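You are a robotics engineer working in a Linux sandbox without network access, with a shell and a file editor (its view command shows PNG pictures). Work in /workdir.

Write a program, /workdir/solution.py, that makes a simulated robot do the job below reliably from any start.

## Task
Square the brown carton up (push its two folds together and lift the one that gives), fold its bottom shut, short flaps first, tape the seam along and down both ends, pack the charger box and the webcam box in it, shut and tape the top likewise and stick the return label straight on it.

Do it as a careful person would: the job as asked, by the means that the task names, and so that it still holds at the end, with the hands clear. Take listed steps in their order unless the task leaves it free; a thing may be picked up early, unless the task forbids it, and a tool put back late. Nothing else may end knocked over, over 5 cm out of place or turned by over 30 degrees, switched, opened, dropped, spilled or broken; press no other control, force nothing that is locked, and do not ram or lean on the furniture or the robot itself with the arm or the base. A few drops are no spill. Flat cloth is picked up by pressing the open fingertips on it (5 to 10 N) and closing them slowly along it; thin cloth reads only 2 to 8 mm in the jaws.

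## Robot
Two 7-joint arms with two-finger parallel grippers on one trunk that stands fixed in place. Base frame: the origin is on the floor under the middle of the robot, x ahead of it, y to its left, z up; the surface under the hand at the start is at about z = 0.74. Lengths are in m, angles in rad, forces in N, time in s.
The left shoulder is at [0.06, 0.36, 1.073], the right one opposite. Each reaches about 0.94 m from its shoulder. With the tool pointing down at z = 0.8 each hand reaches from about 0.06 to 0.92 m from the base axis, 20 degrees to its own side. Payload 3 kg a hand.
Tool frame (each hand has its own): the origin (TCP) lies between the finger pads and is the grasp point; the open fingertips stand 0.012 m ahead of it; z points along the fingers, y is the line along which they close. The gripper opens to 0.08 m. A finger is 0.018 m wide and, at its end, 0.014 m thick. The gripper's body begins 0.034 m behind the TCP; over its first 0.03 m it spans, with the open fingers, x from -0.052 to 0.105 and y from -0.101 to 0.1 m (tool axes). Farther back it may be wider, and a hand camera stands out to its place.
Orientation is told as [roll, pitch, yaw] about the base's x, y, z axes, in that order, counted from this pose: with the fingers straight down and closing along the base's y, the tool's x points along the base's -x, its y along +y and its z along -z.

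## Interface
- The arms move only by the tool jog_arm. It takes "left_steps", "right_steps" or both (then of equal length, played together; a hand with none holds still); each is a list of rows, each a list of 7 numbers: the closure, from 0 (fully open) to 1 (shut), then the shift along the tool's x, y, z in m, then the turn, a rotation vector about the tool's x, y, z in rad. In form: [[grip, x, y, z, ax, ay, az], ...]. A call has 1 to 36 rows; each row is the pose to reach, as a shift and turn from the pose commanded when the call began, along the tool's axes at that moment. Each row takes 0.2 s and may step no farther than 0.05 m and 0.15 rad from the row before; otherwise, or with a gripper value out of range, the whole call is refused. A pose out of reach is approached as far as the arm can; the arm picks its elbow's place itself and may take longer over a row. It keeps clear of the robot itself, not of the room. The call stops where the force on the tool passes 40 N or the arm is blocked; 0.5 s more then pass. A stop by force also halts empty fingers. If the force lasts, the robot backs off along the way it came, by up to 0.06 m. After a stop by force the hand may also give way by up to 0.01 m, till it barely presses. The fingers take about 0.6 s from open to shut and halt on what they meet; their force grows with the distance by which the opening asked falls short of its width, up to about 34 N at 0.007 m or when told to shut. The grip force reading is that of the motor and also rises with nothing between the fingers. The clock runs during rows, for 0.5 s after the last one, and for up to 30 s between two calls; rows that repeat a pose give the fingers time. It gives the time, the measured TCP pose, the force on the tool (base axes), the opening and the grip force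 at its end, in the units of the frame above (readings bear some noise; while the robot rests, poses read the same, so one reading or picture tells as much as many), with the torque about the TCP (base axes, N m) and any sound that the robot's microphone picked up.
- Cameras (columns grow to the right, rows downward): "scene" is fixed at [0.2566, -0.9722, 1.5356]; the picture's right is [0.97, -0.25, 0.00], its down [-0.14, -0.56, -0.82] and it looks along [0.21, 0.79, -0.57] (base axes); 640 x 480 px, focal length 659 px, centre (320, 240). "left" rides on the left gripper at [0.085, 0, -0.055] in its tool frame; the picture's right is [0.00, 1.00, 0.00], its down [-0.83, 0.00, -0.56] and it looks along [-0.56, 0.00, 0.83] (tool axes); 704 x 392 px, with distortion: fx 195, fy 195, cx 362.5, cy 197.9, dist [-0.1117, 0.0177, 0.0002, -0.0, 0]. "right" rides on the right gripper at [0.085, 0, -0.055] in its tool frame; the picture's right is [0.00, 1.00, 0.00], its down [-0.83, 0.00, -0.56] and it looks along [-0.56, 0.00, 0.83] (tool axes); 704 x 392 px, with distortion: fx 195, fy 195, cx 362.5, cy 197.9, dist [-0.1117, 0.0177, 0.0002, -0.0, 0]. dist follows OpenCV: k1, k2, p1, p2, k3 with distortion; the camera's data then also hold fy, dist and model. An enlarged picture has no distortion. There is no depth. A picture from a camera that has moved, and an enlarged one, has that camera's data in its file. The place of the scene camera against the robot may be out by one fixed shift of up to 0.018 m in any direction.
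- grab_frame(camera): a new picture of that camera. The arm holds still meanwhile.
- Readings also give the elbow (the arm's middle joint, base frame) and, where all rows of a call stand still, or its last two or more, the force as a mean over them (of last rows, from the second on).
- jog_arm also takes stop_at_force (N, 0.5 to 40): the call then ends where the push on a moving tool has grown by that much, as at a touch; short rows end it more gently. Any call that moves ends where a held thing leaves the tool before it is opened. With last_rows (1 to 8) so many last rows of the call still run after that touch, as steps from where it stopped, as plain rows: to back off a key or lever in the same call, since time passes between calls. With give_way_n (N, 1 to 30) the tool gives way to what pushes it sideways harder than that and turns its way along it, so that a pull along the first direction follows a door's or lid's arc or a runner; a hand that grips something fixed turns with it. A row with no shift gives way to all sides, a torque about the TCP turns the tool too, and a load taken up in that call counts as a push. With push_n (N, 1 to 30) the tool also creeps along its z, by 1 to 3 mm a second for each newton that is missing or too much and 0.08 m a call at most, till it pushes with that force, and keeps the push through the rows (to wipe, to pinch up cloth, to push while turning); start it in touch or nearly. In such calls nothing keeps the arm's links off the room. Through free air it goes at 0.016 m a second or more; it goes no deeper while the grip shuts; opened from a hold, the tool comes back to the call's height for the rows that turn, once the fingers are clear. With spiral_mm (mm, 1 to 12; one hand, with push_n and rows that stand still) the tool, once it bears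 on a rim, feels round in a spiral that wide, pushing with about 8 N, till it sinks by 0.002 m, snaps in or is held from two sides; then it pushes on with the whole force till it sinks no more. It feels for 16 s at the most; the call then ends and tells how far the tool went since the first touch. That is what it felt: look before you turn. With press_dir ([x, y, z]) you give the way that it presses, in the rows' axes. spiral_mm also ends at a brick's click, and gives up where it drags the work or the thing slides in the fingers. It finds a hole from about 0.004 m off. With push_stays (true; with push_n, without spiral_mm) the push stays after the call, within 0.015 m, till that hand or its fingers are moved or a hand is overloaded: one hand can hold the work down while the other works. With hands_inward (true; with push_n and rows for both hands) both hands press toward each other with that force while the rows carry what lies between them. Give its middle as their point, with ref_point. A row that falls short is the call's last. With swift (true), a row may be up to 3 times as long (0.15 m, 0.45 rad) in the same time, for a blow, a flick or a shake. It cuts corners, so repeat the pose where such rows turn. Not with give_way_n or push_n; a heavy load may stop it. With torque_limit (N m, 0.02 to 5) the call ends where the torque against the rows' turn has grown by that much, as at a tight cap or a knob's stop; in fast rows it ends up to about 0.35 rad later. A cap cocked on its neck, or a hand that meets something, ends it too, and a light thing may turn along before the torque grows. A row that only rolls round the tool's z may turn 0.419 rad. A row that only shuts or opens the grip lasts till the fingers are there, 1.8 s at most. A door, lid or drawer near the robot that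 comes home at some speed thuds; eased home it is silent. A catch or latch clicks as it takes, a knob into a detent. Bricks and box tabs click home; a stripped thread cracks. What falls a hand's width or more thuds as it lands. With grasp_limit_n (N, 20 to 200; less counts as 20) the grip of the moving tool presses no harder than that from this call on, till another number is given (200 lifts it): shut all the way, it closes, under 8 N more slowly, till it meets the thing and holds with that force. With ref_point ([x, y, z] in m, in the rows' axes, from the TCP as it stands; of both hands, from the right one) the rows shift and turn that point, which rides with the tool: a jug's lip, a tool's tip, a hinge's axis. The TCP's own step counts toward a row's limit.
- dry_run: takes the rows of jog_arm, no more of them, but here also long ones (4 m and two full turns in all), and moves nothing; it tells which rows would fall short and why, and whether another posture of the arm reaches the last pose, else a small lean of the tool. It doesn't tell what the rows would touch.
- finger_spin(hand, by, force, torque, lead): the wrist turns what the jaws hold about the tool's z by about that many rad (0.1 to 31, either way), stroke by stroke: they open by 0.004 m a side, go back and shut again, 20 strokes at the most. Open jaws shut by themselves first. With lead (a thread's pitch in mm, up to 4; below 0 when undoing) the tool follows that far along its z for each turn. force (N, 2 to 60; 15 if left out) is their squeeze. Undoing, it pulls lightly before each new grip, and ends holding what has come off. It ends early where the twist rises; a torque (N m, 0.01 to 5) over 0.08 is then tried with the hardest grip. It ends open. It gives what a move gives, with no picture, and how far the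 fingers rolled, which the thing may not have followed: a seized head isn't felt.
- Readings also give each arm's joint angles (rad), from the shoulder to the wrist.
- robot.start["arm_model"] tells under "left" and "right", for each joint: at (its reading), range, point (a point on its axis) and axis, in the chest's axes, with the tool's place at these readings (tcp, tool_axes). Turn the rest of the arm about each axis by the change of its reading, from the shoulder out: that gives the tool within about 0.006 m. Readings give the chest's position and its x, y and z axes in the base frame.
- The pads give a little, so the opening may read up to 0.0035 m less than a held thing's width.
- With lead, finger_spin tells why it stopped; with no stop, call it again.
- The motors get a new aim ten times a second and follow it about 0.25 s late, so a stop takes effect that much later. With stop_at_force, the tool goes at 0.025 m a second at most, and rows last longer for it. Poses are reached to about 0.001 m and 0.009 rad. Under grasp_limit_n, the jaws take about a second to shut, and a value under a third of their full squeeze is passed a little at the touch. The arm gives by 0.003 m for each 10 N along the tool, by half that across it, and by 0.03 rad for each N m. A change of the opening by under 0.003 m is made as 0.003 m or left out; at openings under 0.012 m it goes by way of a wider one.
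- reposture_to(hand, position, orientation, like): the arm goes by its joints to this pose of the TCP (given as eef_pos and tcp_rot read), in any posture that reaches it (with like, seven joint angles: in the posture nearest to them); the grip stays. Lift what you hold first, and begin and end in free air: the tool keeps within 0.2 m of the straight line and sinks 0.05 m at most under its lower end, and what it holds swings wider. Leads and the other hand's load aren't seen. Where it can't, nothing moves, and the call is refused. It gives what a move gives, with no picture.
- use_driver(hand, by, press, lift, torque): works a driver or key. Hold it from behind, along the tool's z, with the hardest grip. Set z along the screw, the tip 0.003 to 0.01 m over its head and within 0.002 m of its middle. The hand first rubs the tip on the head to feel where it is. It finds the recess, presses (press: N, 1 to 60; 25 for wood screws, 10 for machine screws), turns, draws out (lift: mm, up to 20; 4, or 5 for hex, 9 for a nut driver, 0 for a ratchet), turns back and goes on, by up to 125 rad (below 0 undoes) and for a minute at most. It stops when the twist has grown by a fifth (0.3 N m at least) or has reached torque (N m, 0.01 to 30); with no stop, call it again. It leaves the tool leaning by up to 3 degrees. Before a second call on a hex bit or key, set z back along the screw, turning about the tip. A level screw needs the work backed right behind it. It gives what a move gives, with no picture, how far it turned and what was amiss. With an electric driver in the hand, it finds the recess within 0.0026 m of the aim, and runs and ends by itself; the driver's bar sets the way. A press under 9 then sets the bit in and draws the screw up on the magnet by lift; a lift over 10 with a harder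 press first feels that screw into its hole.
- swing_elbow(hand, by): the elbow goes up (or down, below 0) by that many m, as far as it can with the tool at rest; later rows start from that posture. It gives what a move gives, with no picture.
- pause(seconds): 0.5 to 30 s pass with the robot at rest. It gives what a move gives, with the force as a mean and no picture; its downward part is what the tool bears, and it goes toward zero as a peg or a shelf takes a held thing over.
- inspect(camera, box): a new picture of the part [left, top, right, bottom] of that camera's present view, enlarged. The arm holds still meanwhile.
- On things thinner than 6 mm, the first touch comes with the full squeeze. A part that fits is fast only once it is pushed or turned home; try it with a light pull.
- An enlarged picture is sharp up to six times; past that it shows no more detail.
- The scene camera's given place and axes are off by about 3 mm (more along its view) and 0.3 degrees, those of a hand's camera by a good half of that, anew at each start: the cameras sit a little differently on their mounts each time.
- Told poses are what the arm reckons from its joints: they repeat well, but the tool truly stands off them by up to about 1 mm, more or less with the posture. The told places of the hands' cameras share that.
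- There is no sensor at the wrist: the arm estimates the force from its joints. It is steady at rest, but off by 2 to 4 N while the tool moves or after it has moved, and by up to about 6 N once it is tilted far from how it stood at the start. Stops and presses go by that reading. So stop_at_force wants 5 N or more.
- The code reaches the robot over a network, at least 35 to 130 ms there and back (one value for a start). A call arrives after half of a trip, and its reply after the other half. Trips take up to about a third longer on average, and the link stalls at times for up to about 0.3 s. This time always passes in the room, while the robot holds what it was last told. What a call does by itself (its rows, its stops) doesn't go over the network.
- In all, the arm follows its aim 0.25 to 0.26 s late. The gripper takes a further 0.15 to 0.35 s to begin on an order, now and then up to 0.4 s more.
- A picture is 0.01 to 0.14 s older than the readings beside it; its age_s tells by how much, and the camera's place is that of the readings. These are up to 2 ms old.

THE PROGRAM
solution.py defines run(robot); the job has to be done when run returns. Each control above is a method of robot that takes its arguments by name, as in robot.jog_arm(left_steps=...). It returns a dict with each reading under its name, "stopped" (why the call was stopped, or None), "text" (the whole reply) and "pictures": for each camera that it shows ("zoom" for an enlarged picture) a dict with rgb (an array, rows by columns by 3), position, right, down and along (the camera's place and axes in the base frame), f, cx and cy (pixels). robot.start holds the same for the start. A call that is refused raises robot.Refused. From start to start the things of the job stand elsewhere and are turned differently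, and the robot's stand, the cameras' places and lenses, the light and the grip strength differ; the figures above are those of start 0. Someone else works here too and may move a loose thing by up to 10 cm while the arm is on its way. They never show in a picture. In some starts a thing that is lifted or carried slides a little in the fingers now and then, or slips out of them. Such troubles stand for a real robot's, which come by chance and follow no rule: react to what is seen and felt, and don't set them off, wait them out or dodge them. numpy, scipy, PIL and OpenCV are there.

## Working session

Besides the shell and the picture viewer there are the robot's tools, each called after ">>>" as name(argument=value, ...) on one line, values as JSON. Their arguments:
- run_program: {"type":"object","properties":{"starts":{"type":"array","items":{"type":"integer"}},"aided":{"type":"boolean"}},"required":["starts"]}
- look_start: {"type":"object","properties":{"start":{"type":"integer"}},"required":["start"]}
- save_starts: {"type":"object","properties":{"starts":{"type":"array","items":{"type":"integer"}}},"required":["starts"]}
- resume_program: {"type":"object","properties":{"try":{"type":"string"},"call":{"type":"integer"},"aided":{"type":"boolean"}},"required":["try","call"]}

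Start 0 reads:
clock: 0.0
left_eef_pos: [0.4848, 0.2835, 1.0024]
left_tcp_rot: [0.0, 0.0, 0.002]
left_wrist_force: [0.0, 0.0, 0.0]
left_wrist_torque: [0.0, 0.0, 0.0]
left_width: 0.0799
left_grip_force: 0.1
left_joint angles: [0.082, -0.257, 0.096, 2.543, 0.033, 0.853, 0.155]
left_elbow: [0.059, 0.3521, 1.3991]
right_eef_pos: [0.5498, -0.1562, 1.0845]
right_tcp_rot: [0.0, 0.0, 0.002]
right_wrist_force: [0.0, 0.0, 0.0]
right_wrist_torque: [0.0, 0.0, 0.0]
right_width: 0.0799
right_grip_force: 0.0
right_joint angles: [0.311, -0.061, 0.082, 2.107, 0.005, 1.096, 0.389]
right_elbow: [0.1179, -0.334, 1.3928]
chest position: [0.0, -0.0001, 1.073]
chest axes: [[1.0, 0.0004, 0.0], [-0.0004, 1.0, 0.0], [0.0, 0.0, 1.0]]
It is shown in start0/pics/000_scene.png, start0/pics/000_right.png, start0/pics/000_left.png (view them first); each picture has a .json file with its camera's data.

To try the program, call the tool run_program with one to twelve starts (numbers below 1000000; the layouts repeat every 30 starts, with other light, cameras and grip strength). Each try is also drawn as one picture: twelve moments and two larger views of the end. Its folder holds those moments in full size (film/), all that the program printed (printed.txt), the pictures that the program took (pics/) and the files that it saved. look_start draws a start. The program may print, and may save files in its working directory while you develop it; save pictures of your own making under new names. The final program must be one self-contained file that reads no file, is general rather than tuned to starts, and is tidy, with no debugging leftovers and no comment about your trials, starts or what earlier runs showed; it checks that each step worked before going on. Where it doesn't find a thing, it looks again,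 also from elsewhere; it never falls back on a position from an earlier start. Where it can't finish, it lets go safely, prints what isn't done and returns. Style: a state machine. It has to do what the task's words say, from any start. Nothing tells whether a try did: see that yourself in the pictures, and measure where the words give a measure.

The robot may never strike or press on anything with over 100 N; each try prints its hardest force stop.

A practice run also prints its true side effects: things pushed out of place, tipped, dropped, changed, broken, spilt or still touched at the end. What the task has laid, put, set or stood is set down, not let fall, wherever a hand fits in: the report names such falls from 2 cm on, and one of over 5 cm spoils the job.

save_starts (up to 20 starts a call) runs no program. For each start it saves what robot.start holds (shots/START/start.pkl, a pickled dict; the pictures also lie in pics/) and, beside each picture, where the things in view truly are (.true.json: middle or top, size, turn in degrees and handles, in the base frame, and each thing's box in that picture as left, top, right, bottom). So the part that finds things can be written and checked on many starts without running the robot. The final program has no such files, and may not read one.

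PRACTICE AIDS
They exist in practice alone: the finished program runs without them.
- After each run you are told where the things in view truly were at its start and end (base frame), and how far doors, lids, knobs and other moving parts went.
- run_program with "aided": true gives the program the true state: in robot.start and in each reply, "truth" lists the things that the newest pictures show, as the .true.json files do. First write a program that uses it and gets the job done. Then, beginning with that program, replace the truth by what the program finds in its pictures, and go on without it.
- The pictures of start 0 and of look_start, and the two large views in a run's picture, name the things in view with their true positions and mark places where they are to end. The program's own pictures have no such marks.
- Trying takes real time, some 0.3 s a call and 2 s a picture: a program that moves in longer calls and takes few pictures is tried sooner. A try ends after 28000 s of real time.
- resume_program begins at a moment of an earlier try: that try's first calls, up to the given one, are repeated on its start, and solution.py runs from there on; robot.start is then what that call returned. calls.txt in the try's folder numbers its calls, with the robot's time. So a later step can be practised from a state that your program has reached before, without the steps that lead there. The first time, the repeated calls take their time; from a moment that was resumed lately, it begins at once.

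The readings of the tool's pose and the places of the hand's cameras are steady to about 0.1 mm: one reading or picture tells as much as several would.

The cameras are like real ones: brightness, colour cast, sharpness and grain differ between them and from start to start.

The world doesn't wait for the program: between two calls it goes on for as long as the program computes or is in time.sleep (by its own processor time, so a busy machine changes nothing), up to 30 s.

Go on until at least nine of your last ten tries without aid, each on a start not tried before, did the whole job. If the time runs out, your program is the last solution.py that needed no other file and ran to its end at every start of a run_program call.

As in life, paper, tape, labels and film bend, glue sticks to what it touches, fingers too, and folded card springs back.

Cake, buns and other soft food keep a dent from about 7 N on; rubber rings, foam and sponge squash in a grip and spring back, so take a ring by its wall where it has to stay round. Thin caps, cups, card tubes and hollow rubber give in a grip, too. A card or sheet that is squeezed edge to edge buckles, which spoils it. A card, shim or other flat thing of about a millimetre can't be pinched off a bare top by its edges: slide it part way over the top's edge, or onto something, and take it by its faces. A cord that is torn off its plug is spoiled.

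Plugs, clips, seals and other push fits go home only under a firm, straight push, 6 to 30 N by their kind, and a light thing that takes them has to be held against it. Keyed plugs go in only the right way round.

```bash
cd /workdir; ls -laR . | head -50; cat start0/pics/*.json; nproc; free -g; python3 -V
```

```text
.:
total 16
drwxr-xr-x  4 agent agent 4096 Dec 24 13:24 .
drwxr-xr-x 22 root  root  4096 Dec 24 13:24 ..
drwxr-xr-x  2 agent agent 4096 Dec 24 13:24 pics
drwxr-xr-x  3 agent agent 4096 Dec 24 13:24 start0

./pics:
total 8
drwxr-xr-x 2 agent agent 4096 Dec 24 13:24 .
drwxr-xr-x 4 agent agent 4096 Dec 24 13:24 ..

./start0:
total 12
drwxr-xr-x 3 agent agent 4096 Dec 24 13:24 .
drwxr-xr-x 4 agent agent 4096 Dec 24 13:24 ..
drwxr-xr-x 2 agent agent 4096 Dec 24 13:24 pics

./start0/pics:
total 1284
drwxr-xr-x 2 agent agent   4096 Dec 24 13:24 .
drwxr-xr-x 3 agent agent   4096 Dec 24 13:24 ..
-rw-r--r-- 1 agent agent    273 Jan  1  1970 000_left.json
-rw-r--r-- 1 agent agent 394731 Jan  1  1970 000_left.png
-rw-r--r-- 1 agent agent    274 Jan  1  1970 000_right.json
-rw-r--r-- 1 agent agent 409598 Jan  1  1970 000_right.png
-rw-r--r-- 1 agent agent    198 Jan  1  1970 000_scene.json
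-rw-r--r-- 1 agent agent 485113 Jan  1  1970 000_scene.png
{"position": [0.4001, 0.2825, 1.0572], "right": [-0.0006, 1.0, -0.0011], "down": [0.8267, 0.0012, 0.5627], "along": [0.5627, -0.0005, -0.8267], "f": 195.0, "cx": 362.5, "cy": 197.9, "fy": 195.0, "dist": [-0.1117, 0.0177, 0.0002, -0.0, 0], "model": "radial", "age_s": 0.048}{"position": [0.4646, -0.1558, 1.1409], "right": [-0.0002, 1.0, -0.0007], "down": [0.8271, 0.0006, 0.5621], "along": [0.5621, -0.0005, -0.8271], "f": 195.0, "cx": 362.5, "cy": 197.9, "fy": 195.0, "dist": [-0.1117, 0.0177, 0.0002, -0.0, 0], "model": "radial", "age_s": 0.025}{"position": [0.2566, -0.9722, 1.5356], "right": [0.9677, -0.2522, 0.0], "down": [-0.1448, -0.5554, -0.8189], "along": [0.2065, 0.7924, -0.574], "f": 659.4, "cx": 320.0, "cy": 240.0, "age_s": 0.072}2
               total        used        free      shared  buff/cache   available
Mem:               3           0           3           0           0           3
Swap:              0           0           0
Python 3.13.15
```

View /workdir/start0/pics/000_scene.png

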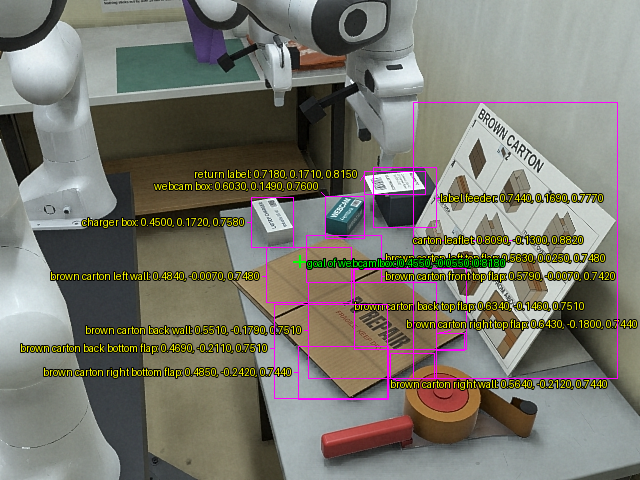

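View /workdir/start0/pics/000_left.png

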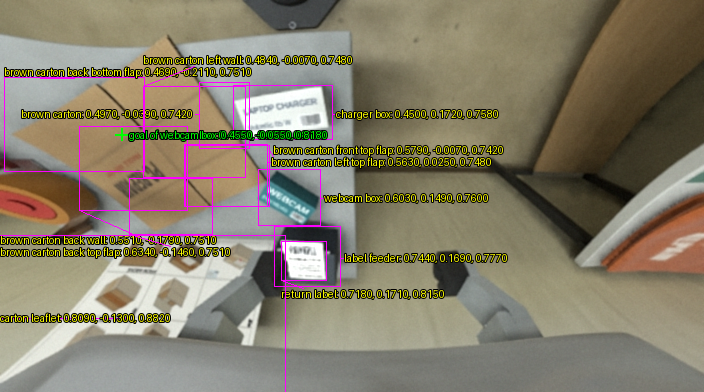

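View /workdir/start0/pics/000_right.png

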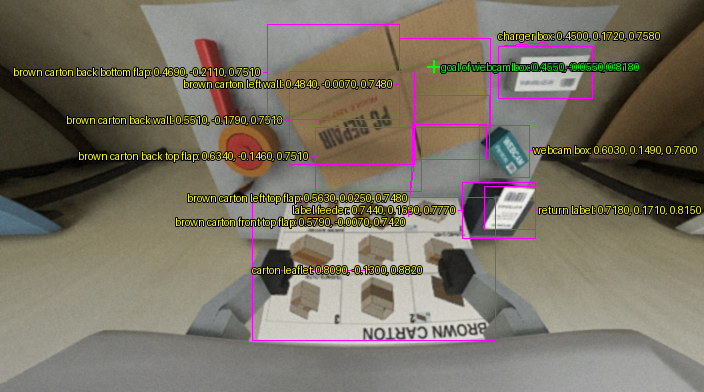

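>>> save_starts(starts=[0,1,2,3,4,5,6,7,8,9,10,11,12,13,14,15,16,17,18,19])

```text
shots/0: start.pkl, pics/000_scene.true.json, pics/000_right.true.json, pics/000_left.true.json
shots/1: start.pkl, pics/000_scene.true.json, pics/000_right.true.json, pics/000_left.true.json
shots/2: start.pkl, pics/000_scene.true.json, pics/000_right.true.json, pics/000_left.true.json
shots/3: start.pkl, pics/000_scene.true.json, pics/000_right.true.json, pics/000_left.true.json
shots/4: start.pkl, pics/000_scene.true.json, pics/000_right.true.json, pics/000_left.true.json
shots/5: start.pkl, pics/000_scene.true.json, pics/000_right.true.json, pics/000_left.true.json
shots/6: start.pkl, pics/000_scene.true.json, pics/000_right.true.json, pics/000_left.true.json
shots/7: start.pkl, pics/000_scene.true.json, pics/000_right.true.json, pics/000_left.true.json
shots/8: start.pkl, pics/000_scene.true.json, pics/000_right.true.json, pics/000_left.true.json
shots/9: start.pkl, pics/000_scene.true.json, pics/000_right.true.json, pics/000_left.true.json
shots/10: start.pkl, pics/000_scene.true.json, pics/000_right.true.json, pics/000_left.true.json
shots/11: start.pkl, pics/000_scene.true.json, pics/000_right.true.json, pics/000_left.true.json
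shots/12: start.pkl, pics/000_scene.true.json, pics/000_right.true.json, pics/000_left.true.json
shots/13: start.pkl, pics/000_scene.true.json, pics/000_right.true.json, pics/000_left.true.json
shots/14: start.pkl, pics/000_scene.true.json, pics/000_right.true.json, pics/000_left.true.json
shots/15: start.pkl, pics/000_scene.true.json, pics/000_right.true.json, pics/000_left.true.json
shots/16: start.pkl, pics/000_scene.true.json, pics/000_right.true.json, pics/000_left.true.json
shots/17: start.pkl, pics/000_scene.true.json, pics/000_right.true.json, pics/000_left.true.json
shots/18: start.pkl, pics/000_scene.true.json, pics/000_right.true.json, pics/000_left.true.json
shots/19: start.pkl, pics/000_scene.true.json, pics/000_right.true.json, pics/000_left.true.json
```

>>> save_starts(starts=[20,21,22,23,24,25,26,27,28,29])

```text
shots/20: start.pkl, pics/000_scene.true.json, pics/000_right.true.json, pics/000_left.true.json
shots/21: start.pkl, pics/000_scene.true.json, pics/000_right.true.json, pics/000_left.true.json
shots/22: start.pkl, pics/000_scene.true.json, pics/000_right.true.json, pics/000_left.true.json
shots/23: start.pkl, pics/000_scene.true.json, pics/000_right.true.json, pics/000_left.true.json
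shots/24: start.pkl, pics/000_scene.true.json, pics/000_right.true.json, pics/000_left.true.json
shots/25: start.pkl, pics/000_scene.true.json, pics/000_right.true.json, pics/000_left.true.json
shots/26: start.pkl, pics/000_scene.true.json, pics/000_right.true.json, pics/000_left.true.json
shots/27: start.pkl, pics/000_scene.true.json, pics/000_right.true.json, pics/000_left.true.json
shots/28: start.pkl, pics/000_scene.true.json, pics/000_right.true.json, pics/000_left.true.json
shots/29: start.pkl, pics/000_scene.true.json, pics/000_right.true.json, pics/000_left.true.json
```

```bash
cd /workdir; ls shots/0 shots/0/pics; python3 -c "
import json
for c in ['scene','right','left']:
    d=json.load(open(f'shots/0/pics/000_{c}.true.json'))
    print(c)
    for x in (d if isinstance(d,list) else d.items()): print(x)
"; python3 -c "
import pickle
d=pickle.load(open('/workdir/shots/0/start.pkl','rb'))
for k,v in d.items():
    if k!='pictures': print(k,v)
print(d['pictures'].keys())
"
```

```text
shots/0:
pics
start.pkl

shots/0/pics:
000_left.json
000_left.png
000_left.true.json
000_right.json
000_right.png
000_right.true.json
000_scene.json
000_scene.png
000_scene.true.json
scene
('time_s', 0.0)
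('things', [{'name': 'brown carton', 'centre': [0.497, -0.039, 0.742], 'size': [0.22, 0.101, 0.004], 'yaw': -69.0, 'tilt': 0, 'foot_top_z': [0.74, 0.743]}, {'name': 'charger box', 'centre': [0.45, 0.172, 0.758], 'size': [0.125, 0.054, 0.036], 'yaw': 96.0, 'tilt': 0, 'foot_top_z': [0.74, 0.776], 'box': [251, 197, 293, 247]}, {'name': 'brown carton inside', 'top': [0.455, -0.055, 0.818], 'size': [0.208, 0.138], 'yaw': -69.0}, {'name': 'webcam box', 'centre': [0.603, 0.149, 0.76], 'size': [0.095, 0.05, 0.04], 'yaw': 50.0, 'tilt': 0, 'foot_top_z': [0.74, 0.78], 'box': [325, 196, 364, 238]}, {'name': 'return label', 'centre': [0.718, 0.171, 0.815], 'size': [0.076, 0.114, 0.0], 'yaw': -94.0, 'tilt': 0, 'foot_top_z': [0.814, 0.816], 'box': [364, 171, 425, 194]}, {'name': 'brown carton back wall', 'centre': [0.551, -0.179, 0.751], 'moves': 'turns', 'axis': [-0.93, -0.37, 0.0], 'pivot': [0.591, -0.281, 0.749], 'now': 178.0, 'shut_open': [90.0, 0.0], 'box': [308, 282, 436, 378]}, {'name': 'brown carton back top flap', 'centre': [0.634, -0.146, 0.751], 'handles': [[0.662, -0.135, 0.751]], 'moves': 'turns', 'axis': [-0.37, 0.93, 0.0], 'pivot': [0.598, -0.16, 0.751], 'now': 0.0, 'shut_open': [90.0, 0.0], 'box': [354, 268, 466, 349]}, {'name': 'brown carton right wall', 'centre': [0.564, -0.212, 0.744], 'moves': 'turns', 'axis': [-0.93, -0.37, 0.0], 'pivot': [0.537, -0.142, 0.743], 'now': 2.0, 'shut_open': [90.0, 0.0], 'box': [390, 353, 434, 378]}, {'name': 'brown carton back bottom flap', 'centre': [0.469, -0.211, 0.751], 'handles': [[0.454, -0.255, 0.751]], 'moves': 'turns', 'axis': [0.37, -0.93, 0.0], 'pivot': [0.504, -0.197, 0.751], 'now': 0.0, 'shut_open': [90.0, 0.0], 'box': [274, 304, 387, 398]}, {'name': 'brown carton right top flap', 'centre': [0.643, -0.18, 0.744], 'handles':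 [[0.671, -0.169, 0.744]], 'moves': 'turns', 'axis': [0.37, -0.93, 0.03], 'pivot': [0.608, -0.194, 0.744], 'now': -0.0, 'shut_open': [90.0, 0.0], 'box': [436, 333, 464, 350]}, {'name': 'carton leaflet', 'centre': [0.809, -0.13, 0.882], 'size': [0.42, 0.155, 0.283], 'yaw': -90.0, 'tilt': 0, 'foot_top_z': [0.74, 1.023], 'box': [413, 102, 617, 378]}, {'name': 'brown carton right bottom flap', 'centre': [0.485, -0.242, 0.744], 'handles': [[0.449, -0.231, 0.744]], 'moves': 'turns', 'axis': [-0.37, 0.93, -0.03], 'pivot': [0.521, -0.229, 0.744], 'now': -0.0, 'shut_open': [90.0, 0.0], 'box': [298, 346, 388, 399]}, {'name': 'label feeder', 'centre': [0.744, 0.169, 0.777], 'size': [0.12, 0.118, 0.075], 'yaw': -94.0, 'tilt': 0, 'foot_top_z': [0.74, 0.815], 'box': [373, 167, 436, 227]}, {'name': 'brown carton left top flap', 'centre': [0.563, 0.025, 0.748], 'handles': [[0.59, 0.035, 0.748]], 'moves': 'turns', 'axis': [-0.37, 0.93, -0.03], 'pivot': [0.527, 0.011, 0.748], 'now': 0.0, 'shut_open': [90.0, 0.0], 'box': [306, 235, 381, 282]}, {'name': 'brown carton left wall', 'centre': [0.484, -0.007, 0.748], 'moves': 'turns', 'axis': [-0.93, -0.37, 0.0], 'pivot': [0.511, -0.076, 0.749], 'now': 2.0, 'shut_open': [90.0, 0.0], 'box': [266, 247, 351, 302]}, {'name': 'brown carton front top flap', 'centre': [0.579, -0.007, 0.742], 'handles': [[0.607, 0.004, 0.742]], 'moves': 'turns', 'axis': [0.37, -0.93, 0.0], 'pivot': [0.544, -0.021, 0.742], 'now': 0.0, 'shut_open': [90.0, 0.0], 'box': [353, 269, 381, 282]}])
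right
('time_s', 0.0)
('things', [{'name': 'brown carton', 'centre': [0.497, -0.039, 0.742], 'size': [0.22, 0.101, 0.004], 'yaw': -69.0, 'tilt': 0, 'foot_top_z': [0.74, 0.743]}, {'name': 'charger box', 'centre': [0.45, 0.172, 0.758], 'size': [0.125, 0.054, 0.036], 'yaw': 96.0, 'tilt': 0, 'foot_top_z': [0.74, 0.776], 'box': [498, 46, 592, 98]}, {'name': 'brown carton inside', 'top': [0.455, -0.055, 0.818], 'size': [0.208, 0.138], 'yaw': -69.0}, {'name': 'webcam box', 'centre': [0.603, 0.149, 0.76], 'size': [0.095, 0.05, 0.04], 'yaw': 50.0, 'tilt': 0, 'foot_top_z': [0.74, 0.78], 'box': [479, 125, 529, 177]}, {'name': 'return label', 'centre': [0.718, 0.171, 0.815], 'size': [0.076, 0.114, 0.0], 'yaw': -94.0, 'tilt': 0, 'foot_top_z': [0.814, 0.816], 'box': [484, 186, 535, 229]}, {'name': 'brown carton back wall', 'centre': [0.551, -0.179, 0.751], 'moves': 'turns', 'axis': [-0.93, -0.37, 0.0], 'pivot': [0.591, -0.281, 0.749], 'now': 178.0, 'shut_open': [90.0, 0.0], 'box': [289, 71, 414, 164]}, {'name': 'brown carton back top flap', 'centre': [0.634, -0.146, 0.751], 'handles': [[0.662, -0.135, 0.751]], 'moves': 'turns', 'axis': [-0.37, 0.93, 0.0], 'pivot': [0.598, -0.16, 0.751], 'now': 0.0, 'shut_open': [90.0, 0.0], 'box': [315, 127, 421, 191]}, {'name': 'brown carton right wall', 'centre': [0.564, -0.212, 0.744], 'moves': 'turns', 'axis': [-0.93, -0.37, 0.0], 'pivot': [0.537, -0.142, 0.743], 'now': 2.0, 'shut_open': [90.0, 0.0]}, {'name': 'brown carton back bottom flap', 'centre': [0.469, -0.211, 0.751], 'handles': [[0.454, -0.255, 0.751]], 'moves': 'turns', 'axis': [0.37, -0.93, 0.0], 'pivot': [0.504, -0.197, 0.751], 'now': 0.0, 'shut_open': [90.0, 0.0], 'box': [267, 24, 399, 119]}, {'name': 'brown carton right top flap', 'centre': [0.643, -0.18, 0.744], 'handles': [[0.671,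 -0.169, 0.744]], 'moves': 'turns', 'axis': [0.37, -0.93, 0.03], 'pivot': [0.608, -0.194, 0.744], 'now': -0.0, 'shut_open': [90.0, 0.0]}, {'name': 'carton leaflet', 'centre': [0.809, -0.13, 0.882], 'size': [0.42, 0.155, 0.283], 'yaw': -90.0, 'tilt': 0, 'foot_top_z': [0.74, 1.023], 'box': [252, 197, 495, 340]}, {'name': 'brown carton right bottom flap', 'centre': [0.485, -0.242, 0.744], 'handles': [[0.449, -0.231, 0.744]], 'moves': 'turns', 'axis': [-0.37, 0.93, -0.03], 'pivot': [0.521, -0.229, 0.744], 'now': -0.0, 'shut_open': [90.0, 0.0]}, {'name': 'label feeder', 'centre': [0.744, 0.169, 0.777], 'size': [0.12, 0.118, 0.075], 'yaw': -94.0, 'tilt': 0, 'foot_top_z': [0.74, 0.815], 'box': [462, 182, 535, 238]}, {'name': 'brown carton left top flap', 'centre': [0.563, 0.025, 0.748], 'handles': [[0.59, 0.035, 0.748]], 'moves': 'turns', 'axis': [-0.37, 0.93, -0.03], 'pivot': [0.527, 0.011, 0.748], 'now': 0.0, 'shut_open': [90.0, 0.0], 'box': [414, 95, 489, 159]}, {'name': 'brown carton left wall', 'centre': [0.484, -0.007, 0.748], 'moves': 'turns', 'axis': [-0.93, -0.37, 0.0], 'pivot': [0.511, -0.076, 0.749], 'now': 2.0, 'shut_open': [90.0, 0.0], 'box': [399, 38, 490, 127]}, {'name': 'brown carton front top flap', 'centre': [0.579, -0.007, 0.742], 'handles': [[0.607, 0.004, 0.742]], 'moves': 'turns', 'axis': [0.37, -0.93, 0.0], 'pivot': [0.544, -0.021, 0.742], 'now': 0.0, 'shut_open': [90.0, 0.0], 'box': [412, 124, 486, 159]}])
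left
('time_s', 0.0)
('things', [{'name': 'brown carton', 'centre': [0.497, -0.039, 0.742], 'size': [0.22, 0.101, 0.004], 'yaw': -69.0, 'tilt': 0, 'foot_top_z': [0.74, 0.743], 'box': [199, 82, 249, 148]}, {'name': 'charger box', 'centre': [0.45, 0.172, 0.758], 'size': [0.125, 0.054, 0.036], 'yaw': 96.0, 'tilt': 0, 'foot_top_z': [0.74, 0.776], 'box': [233, 85, 332, 139]}, {'name': 'brown carton inside', 'top': [0.455, -0.055, 0.818], 'size': [0.208, 0.138], 'yaw': -69.0}, {'name': 'webcam box', 'centre': [0.603, 0.149, 0.76], 'size': [0.095, 0.05, 0.04], 'yaw': 50.0, 'tilt': 0, 'foot_top_z': [0.74, 0.78], 'box': [258, 169, 320, 225]}, {'name': 'return label', 'centre': [0.718, 0.171, 0.815], 'size': [0.076, 0.114, 0.0], 'yaw': -94.0, 'tilt': 0, 'foot_top_z': [0.814, 0.816], 'box': [281, 241, 326, 280]}, {'name': 'brown carton back wall', 'centre': [0.551, -0.179, 0.751], 'moves': 'turns', 'axis': [-0.93, -0.37, 0.0], 'pivot': [0.591, -0.281, 0.749], 'now': 178.0, 'shut_open': [90.0, 0.0], 'box': [79, 126, 187, 210]}, {'name': 'brown carton back top flap', 'centre': [0.634, -0.146, 0.751], 'handles': [[0.662, -0.135, 0.751]], 'moves': 'turns', 'axis': [-0.37, 0.93, 0.0], 'pivot': [0.598, -0.16, 0.751], 'now': 0.0, 'shut_open': [90.0, 0.0], 'box': [129, 178, 212, 234]}, {'name': 'brown carton right wall', 'centre': [0.564, -0.212, 0.744], 'moves': 'turns', 'axis': [-0.93, -0.37, 0.0], 'pivot': [0.537, -0.142, 0.743], 'now': 2.0, 'shut_open': [90.0, 0.0]}, {'name': 'brown carton back bottom flap', 'centre': [0.469, -0.211, 0.751], 'handles': [[0.454, -0.255, 0.751]], 'moves': 'turns', 'axis': [0.37, -0.93, 0.0], 'pivot': [0.504, -0.197, 0.751], 'now': 0.0, 'shut_open': [90.0, 0.0], 'box': [4, 77, 144, 171]}, {'name': 'brown carton right top flap', 'centre': [0.643, -0.18, 0.744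], 'handles': [[0.671, -0.169, 0.744]], 'moves': 'turns', 'axis': [0.37, -0.93, 0.03], 'pivot': [0.608, -0.194, 0.744], 'now': -0.0, 'shut_open': [90.0, 0.0]}, {'name': 'carton leaflet', 'centre': [0.809, -0.13, 0.882], 'size': [0.42, 0.155, 0.283], 'yaw': -90.0, 'tilt': 0, 'foot_top_z': [0.74, 1.023], 'box': [-24, 235, 285, 397]}, {'name': 'brown carton right bottom flap', 'centre': [0.485, -0.242, 0.744], 'handles': [[0.449, -0.231, 0.744]], 'moves': 'turns', 'axis': [-0.37, 0.93, -0.03], 'pivot': [0.521, -0.229, 0.744], 'now': -0.0, 'shut_open': [90.0, 0.0]}, {'name': 'label feeder', 'centre': [0.744, 0.169, 0.777], 'size': [0.12, 0.118, 0.075], 'yaw': -94.0, 'tilt': 0, 'foot_top_z': [0.74, 0.815], 'box': [274, 226, 340, 286]}, {'name': 'brown carton left top flap', 'centre': [0.563, 0.025, 0.748], 'handles': [[0.59, 0.035, 0.748]], 'moves': 'turns', 'axis': [-0.37, 0.93, -0.03], 'pivot': [0.527, 0.011, 0.748], 'now': 0.0, 'shut_open': [90.0, 0.0], 'box': [184, 144, 267, 206]}, {'name': 'brown carton left wall', 'centre': [0.484, -0.007, 0.748], 'moves': 'turns', 'axis': [-0.93, -0.37, 0.0], 'pivot': [0.511, -0.076, 0.749], 'now': 2.0, 'shut_open': [90.0, 0.0], 'box': [143, 86, 245, 177]}, {'name': 'brown carton front top flap', 'centre': [0.579, -0.007, 0.742], 'handles': [[0.607, 0.004, 0.742]], 'moves': 'turns', 'axis': [0.37, -0.93, 0.0], 'pivot': [0.544, -0.021, 0.742], 'now': 0.0, 'shut_open': [90.0, 0.0], 'box': [185, 145, 269, 206]}])
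stopped None
text clock: 0.0
left_eef_pos: [0.4848, 0.2835, 1.0024]
left_tcp_rot: [0.0, 0.0, 0.002]
left_wrist_force: [0.0, 0.0, 0.0]
left_wrist_torque: [0.0, 0.0, 0.0]
left_width: 0.0799
left_grip_force: 0.1
left_joint angles: [0.082, -0.257, 0.096, 2.543, 0.033, 0.853, 0.155]
left_elbow: [0.059, 0.3521, 1.3991]
right_eef_pos: [0.5498, -0.1562, 1.0845]
right_tcp_rot: [0.0, 0.0, 0.002]
right_wrist_force: [0.0, 0.0, 0.0]
right_wrist_torque: [0.0, 0.0, 0.0]
right_width: 0.0799
right_grip_force: 0.0
right_joint angles: [0.311, -0.061, 0.082, 2.107, 0.005, 1.096, 0.389]
right_elbow: [0.1179, -0.334, 1.3928]
chest position: [0.0, -0.0001, 1.073]
chest axes: [[1.0, 0.0004, 0.0], [-0.0004, 1.0, 0.0], [0.0, 0.0, 1.0]]
clock 0.0
left_eef_pos [0.4848, 0.2835, 1.0024]
left_tcp_rot [0.0, 0.0, 0.002]
left_wrist_force [0.0, 0.0, 0.0]
left_wrist_torque [0.0, 0.0, 0.0]
left_width 0.0799
left_grip_force 0.1
left_joint angles [0.082, -0.257, 0.096, 2.543, 0.033, 0.853, 0.155]
left_elbow [0.059, 0.3521, 1.3991]
right_eef_pos [0.5498, -0.1562, 1.0845]
right_tcp_rot [0.0, 0.0, 0.002]
right_wrist_force [0.0, 0.0, 0.0]
right_wrist_torque [0.0, 0.0, 0.0]
right_width 0.0799
right_grip_force 0.0
right_joint angles [0.311, -0.061, 0.082, 2.107, 0.005, 1.096, 0.389]
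right_elbow [0.1179, -0.334, 1.3928]
chest position [0.0, -0.0001, 1.073]
chest axes [[1.0, 0.0004, 0.0], [-0.0004, 1.0, 0.0], [0.0, 0.0, 1.0]]
arm_model {'left': {'at': [0.08238, -0.25639, 0.09599, 2.54382, 0.03246, 0.85277, 0.15516], 'range': [[-2.86234, 2.86234], [-1.72788, 1.72788], [-2.86234, 2.86234], [0.10472, 3.03687], [-2.86234, 2.86234], [-0.57596, 3.12414], [-3.64774, 2.07694]], 'point': [[0.06, 0.36, 0.0], [0.06, 0.36, 0.0], [-0.0199, 0.3666, 0.3057], [0.0586, 0.3522, 0.3265], [0.3977, 0.2968, 0.1362], [0.3977, 0.2968, 0.1362], [0.4847, 0.2833, 0.0292]], 'axis': [[0.0, 0.0, -1.0], [0.0823, 0.9966, 0.0], [0.2528, -0.0209, -0.9673], [0.1743, 0.9844, 0.0243], [-0.7446, 0.1156, 0.6574], [0.1533, 0.9882, -0.0001], [-0.0006, 0.0002, 1.0]], 'slides': [False, False, False, False, False, False, False], 'tcp': [0.4848, 0.2833, -0.0708], 'tool_axes': [[-1.0, -0.0013, -0.0006], [-0.0013, 1.0, -0.0002], [0.0006, -0.0002, -1.0]]}, 'right': {'at': [0.30997, -0.06126, 0.08221, 2.10591, 0.00576, 1.09676, 0.38868], 'range': [[-2.86234, 2.86234], [-1.72788, 1.72788], [-2.86234, 2.86234], [0.10472, 3.03687], [-2.86234, 2.86234], [-0.57596, 3.12414], [-3.64774, 2.07694]], 'point': [[0.06, -0.36, 0.0], [0.06, -0.36, 0.0], [0.0416, -0.3659, 0.3154], [0.1177, -0.3344, 0.3204], [0.4684, -0.1899, 0.2186], [0.4684, -0.1899, 0.2186], [0.5498, -0.1565, 0.1116]], 'axis': [[0.0, 0.0, 1.0], [-0.305, 0.9523, 0.0], [-0.0583, -0.0187, 0.9981], [-0.3821, 0.9241, -0.005], [0.8231, 0.3379, -0.4564], [-0.3797, 0.9251, 0.0], [0.0, 0.0001, -1.0]], 'slides': [False, False, False, False, False, False, False], 'tcp': [0.5498, -0.1565, 0.0116], 'tool_axes': [[-1.0, -0.0009, 0.0], [-0.0009, 1.0, 0.0001], [0.0, 0.0001, -1.0]]}}
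dict_keys(['scene', 'right', 'left'])
```

```bash
cd /workdir; mkdir -p tmp; python3 -c "
import pickle, numpy as np, cv2
for k in range(0,30,12):
    ims=[]
    for s in range(k,k+12):
        if s<30:
            d=pickle.load(open(f'shots/{s}/start.pkl','rb'))
            im=d['pictures']['scene']['rgb'][:,:,::-1].copy()
            im=cv2.resize(im,(480,360),interpolation=cv2.INTER_AREA)
            cv2.putText(im,str(s),(5,25),0,0.9,(0,255,255),2)
        else: im=np.zeros((360,480,3),np.uint8)
        ims.append(im)
    m=np.vstack([np.hstack(ims[i*4:i*4+4]) for i in range(3)])
    cv2.imwrite(f'tmp/m{k}.png',m)
d=pickle.load(open(f'shots/0/start.pkl','rb'))
im=d['pictures']['scene']['rgb'][:,:,::-1].copy()
cv2.imwrite('tmp/s0.png',cv2.resize(im[90:480,200:640],None,fx=3,fy=3,interpolation=cv2.INTER_CUBIC))
"
```

```text
(no output)
```

View /workdir/tmp/m0.png

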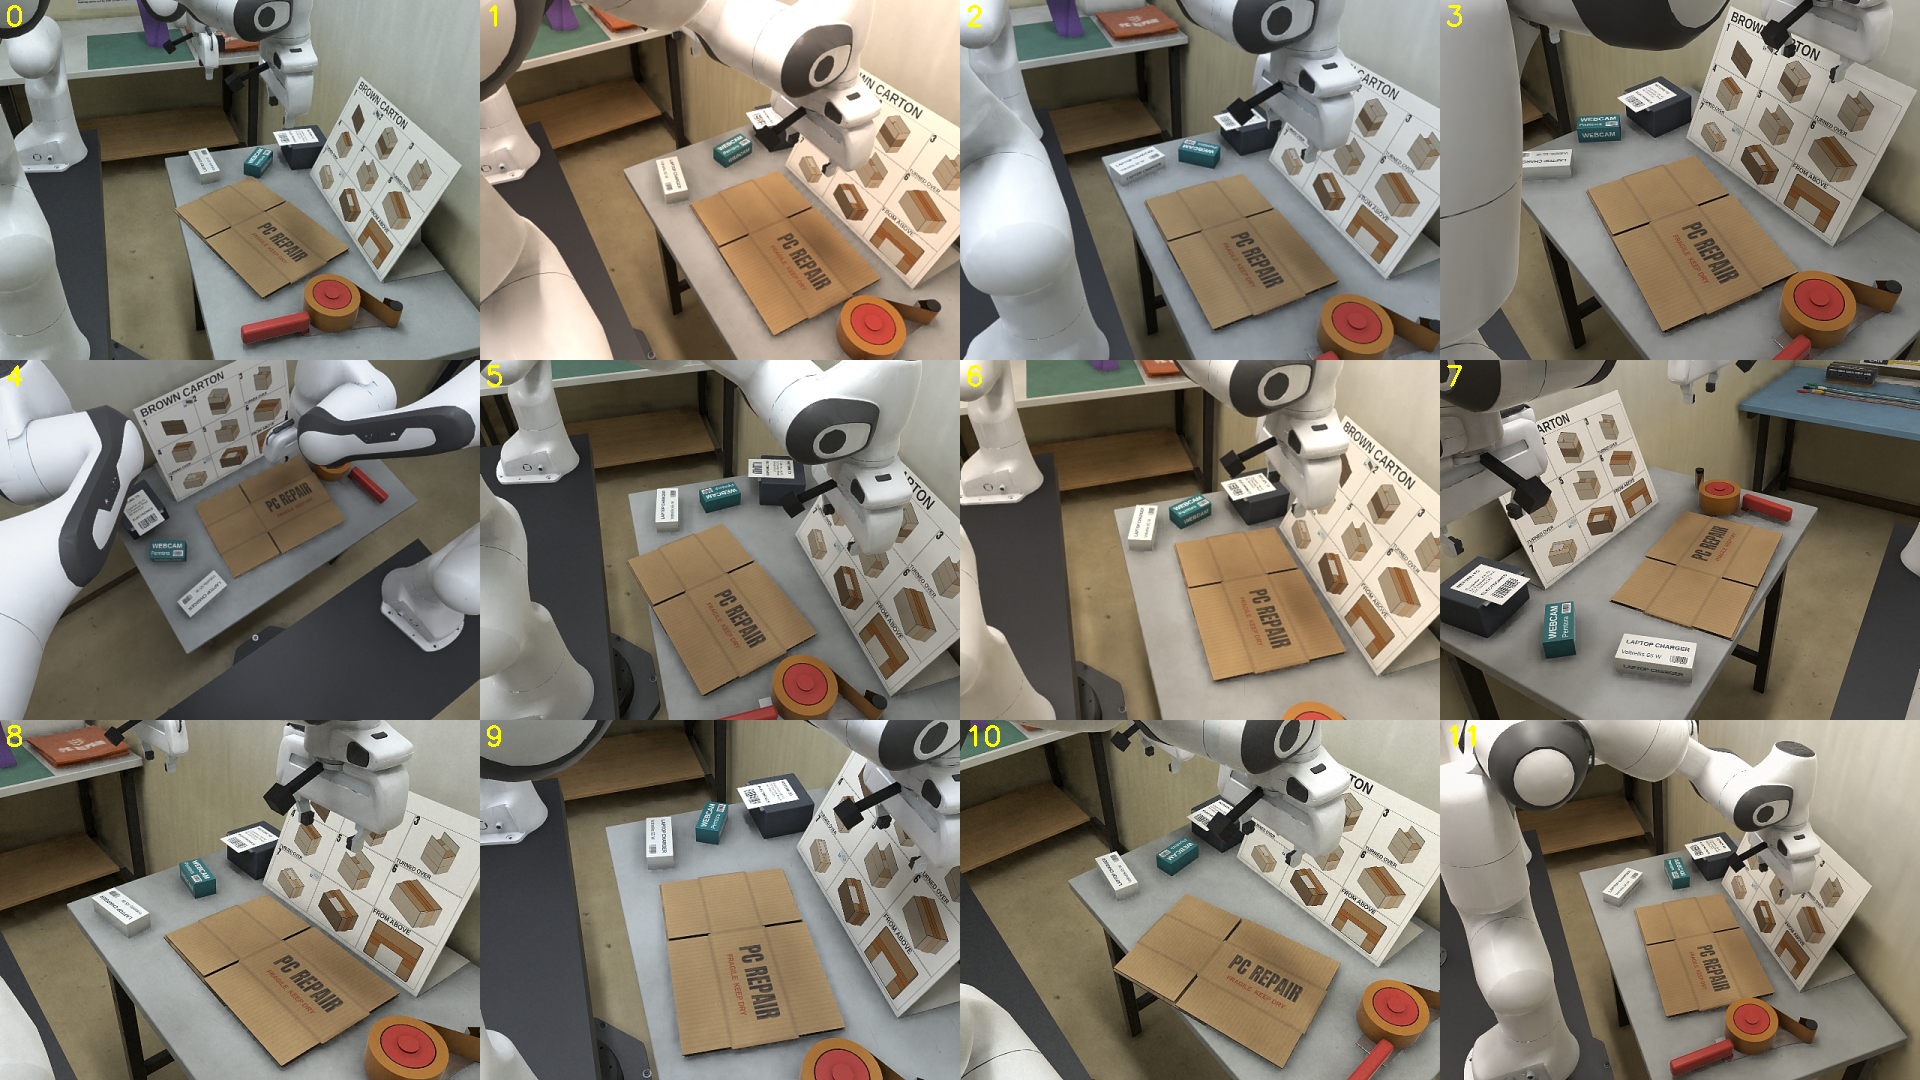

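View /workdir/tmp/s0.png

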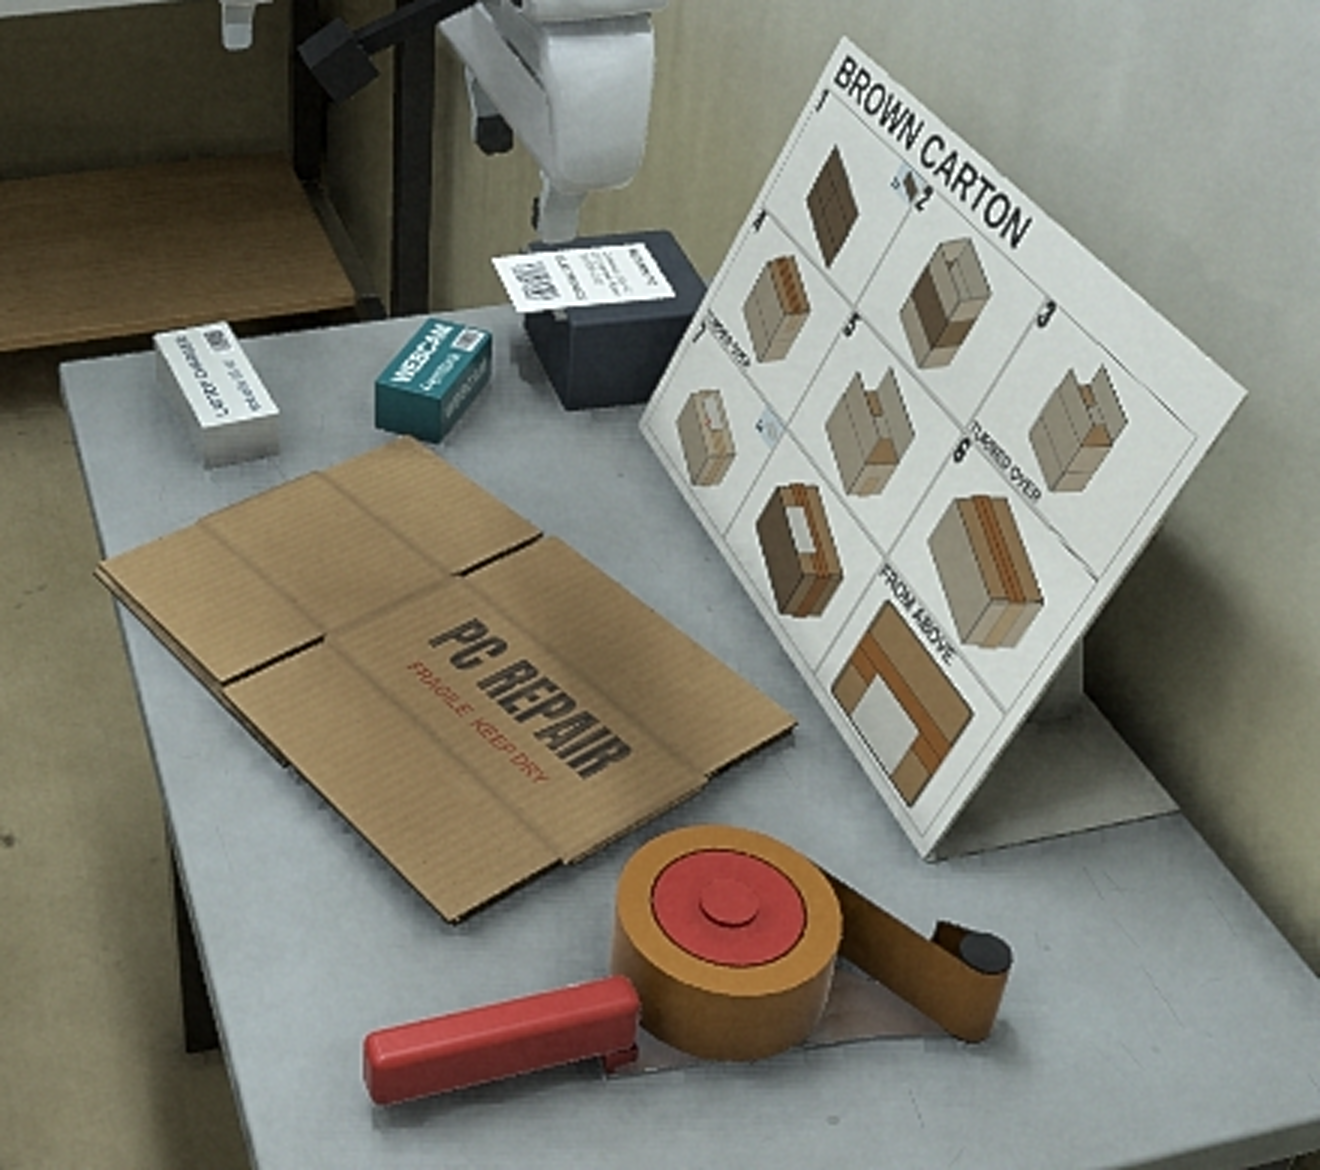

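```bash
cd /workdir; cat > tmp/tab.py <<'E'
import json,pickle,numpy as np
names=set()
for s in range(30):
    T={}
    for c in ['scene','right','left']:
        d=json.load(open(f'shots/{s}/pics/000_{c}.true.json'))
        for t in d['things']: T[t['name']]=t
    names|=set(T)
    st=pickle.load(open(f'shots/{s}/start.pkl','rb'))
    def f(n):
        if n not in T: return '-'
        t=T[n]; return f"{t['centre'][0]:.3f},{t['centre'][1]:.3f},{t['centre'][2]:.3f} {t.get('yaw',0):4.0f}"
    print(s,'|',f('brown carton'),T['brown carton']['size'],'|',f('charger box'),'|',f('webcam box'),'|',f('return label'),'|',f('carton leaflet'),'|',[f(n) for n in T if 'tape' in n], st['chest position'][2])
print(names)
E
python3 tmp/tab.py
```

```text
0 | 0.497,-0.039,0.742  -69 [0.22, 0.101, 0.004] | 0.450,0.172,0.758   96 | 0.603,0.149,0.760   50 | 0.718,0.171,0.815  -94 | 0.809,-0.130,0.882  -90 | [] 1.073
1 | 0.513,-0.146,0.742  -92 [0.22, 0.101, 0.004] | 0.387,0.052,0.758 -104 | 0.574,0.069,0.760   10 | 0.700,0.082,0.815 -101 | 0.746,-0.245,0.882  -90 | [] 1.073
2 | 0.420,-0.155,0.742  -90 [0.22, 0.101, 0.004] | 0.318,0.068,0.758   16 | 0.474,0.054,0.760  136 | 0.600,0.085,0.815  -90 | 0.709,-0.230,0.882  -90 | ['0.454,-0.526,0.769    2'] 1.0729
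3 | 0.512,-0.016,0.742 -101 [0.22, 0.101, 0.004] | 0.372,0.227,0.758  146 | 0.534,0.265,0.760  -33 | 0.650,0.235,0.815  -90 | 0.759,-0.080,0.882  -90 | ['0.504,-0.376,0.769    2'] 1.073
4 | 0.464,-0.105,0.742  -95 [0.22, 0.101, 0.004] | 0.355,0.106,0.758   99 | 0.509,0.124,0.760 -123 | 0.625,0.132,0.815  -86 | 0.709,-0.182,0.882  -91 | ['0.451,-0.440,0.769    7'] 1.073Traceback (most recent call last):
  File "/workdir/tmp/tab.py", line 13, in <module>
    print(s,'|',f('brown carton'),T['brown carton']['size'],'|',f('charger box'),'|',f('webcam box'),'|',f('return label'),'|',f('carton leaflet'),'|',[f(n) for n in T if 'tape' in n], st['chest position'][2])
                                  ~^^^^^^^^^^^^^^^^
KeyError: 'brown carton'
```

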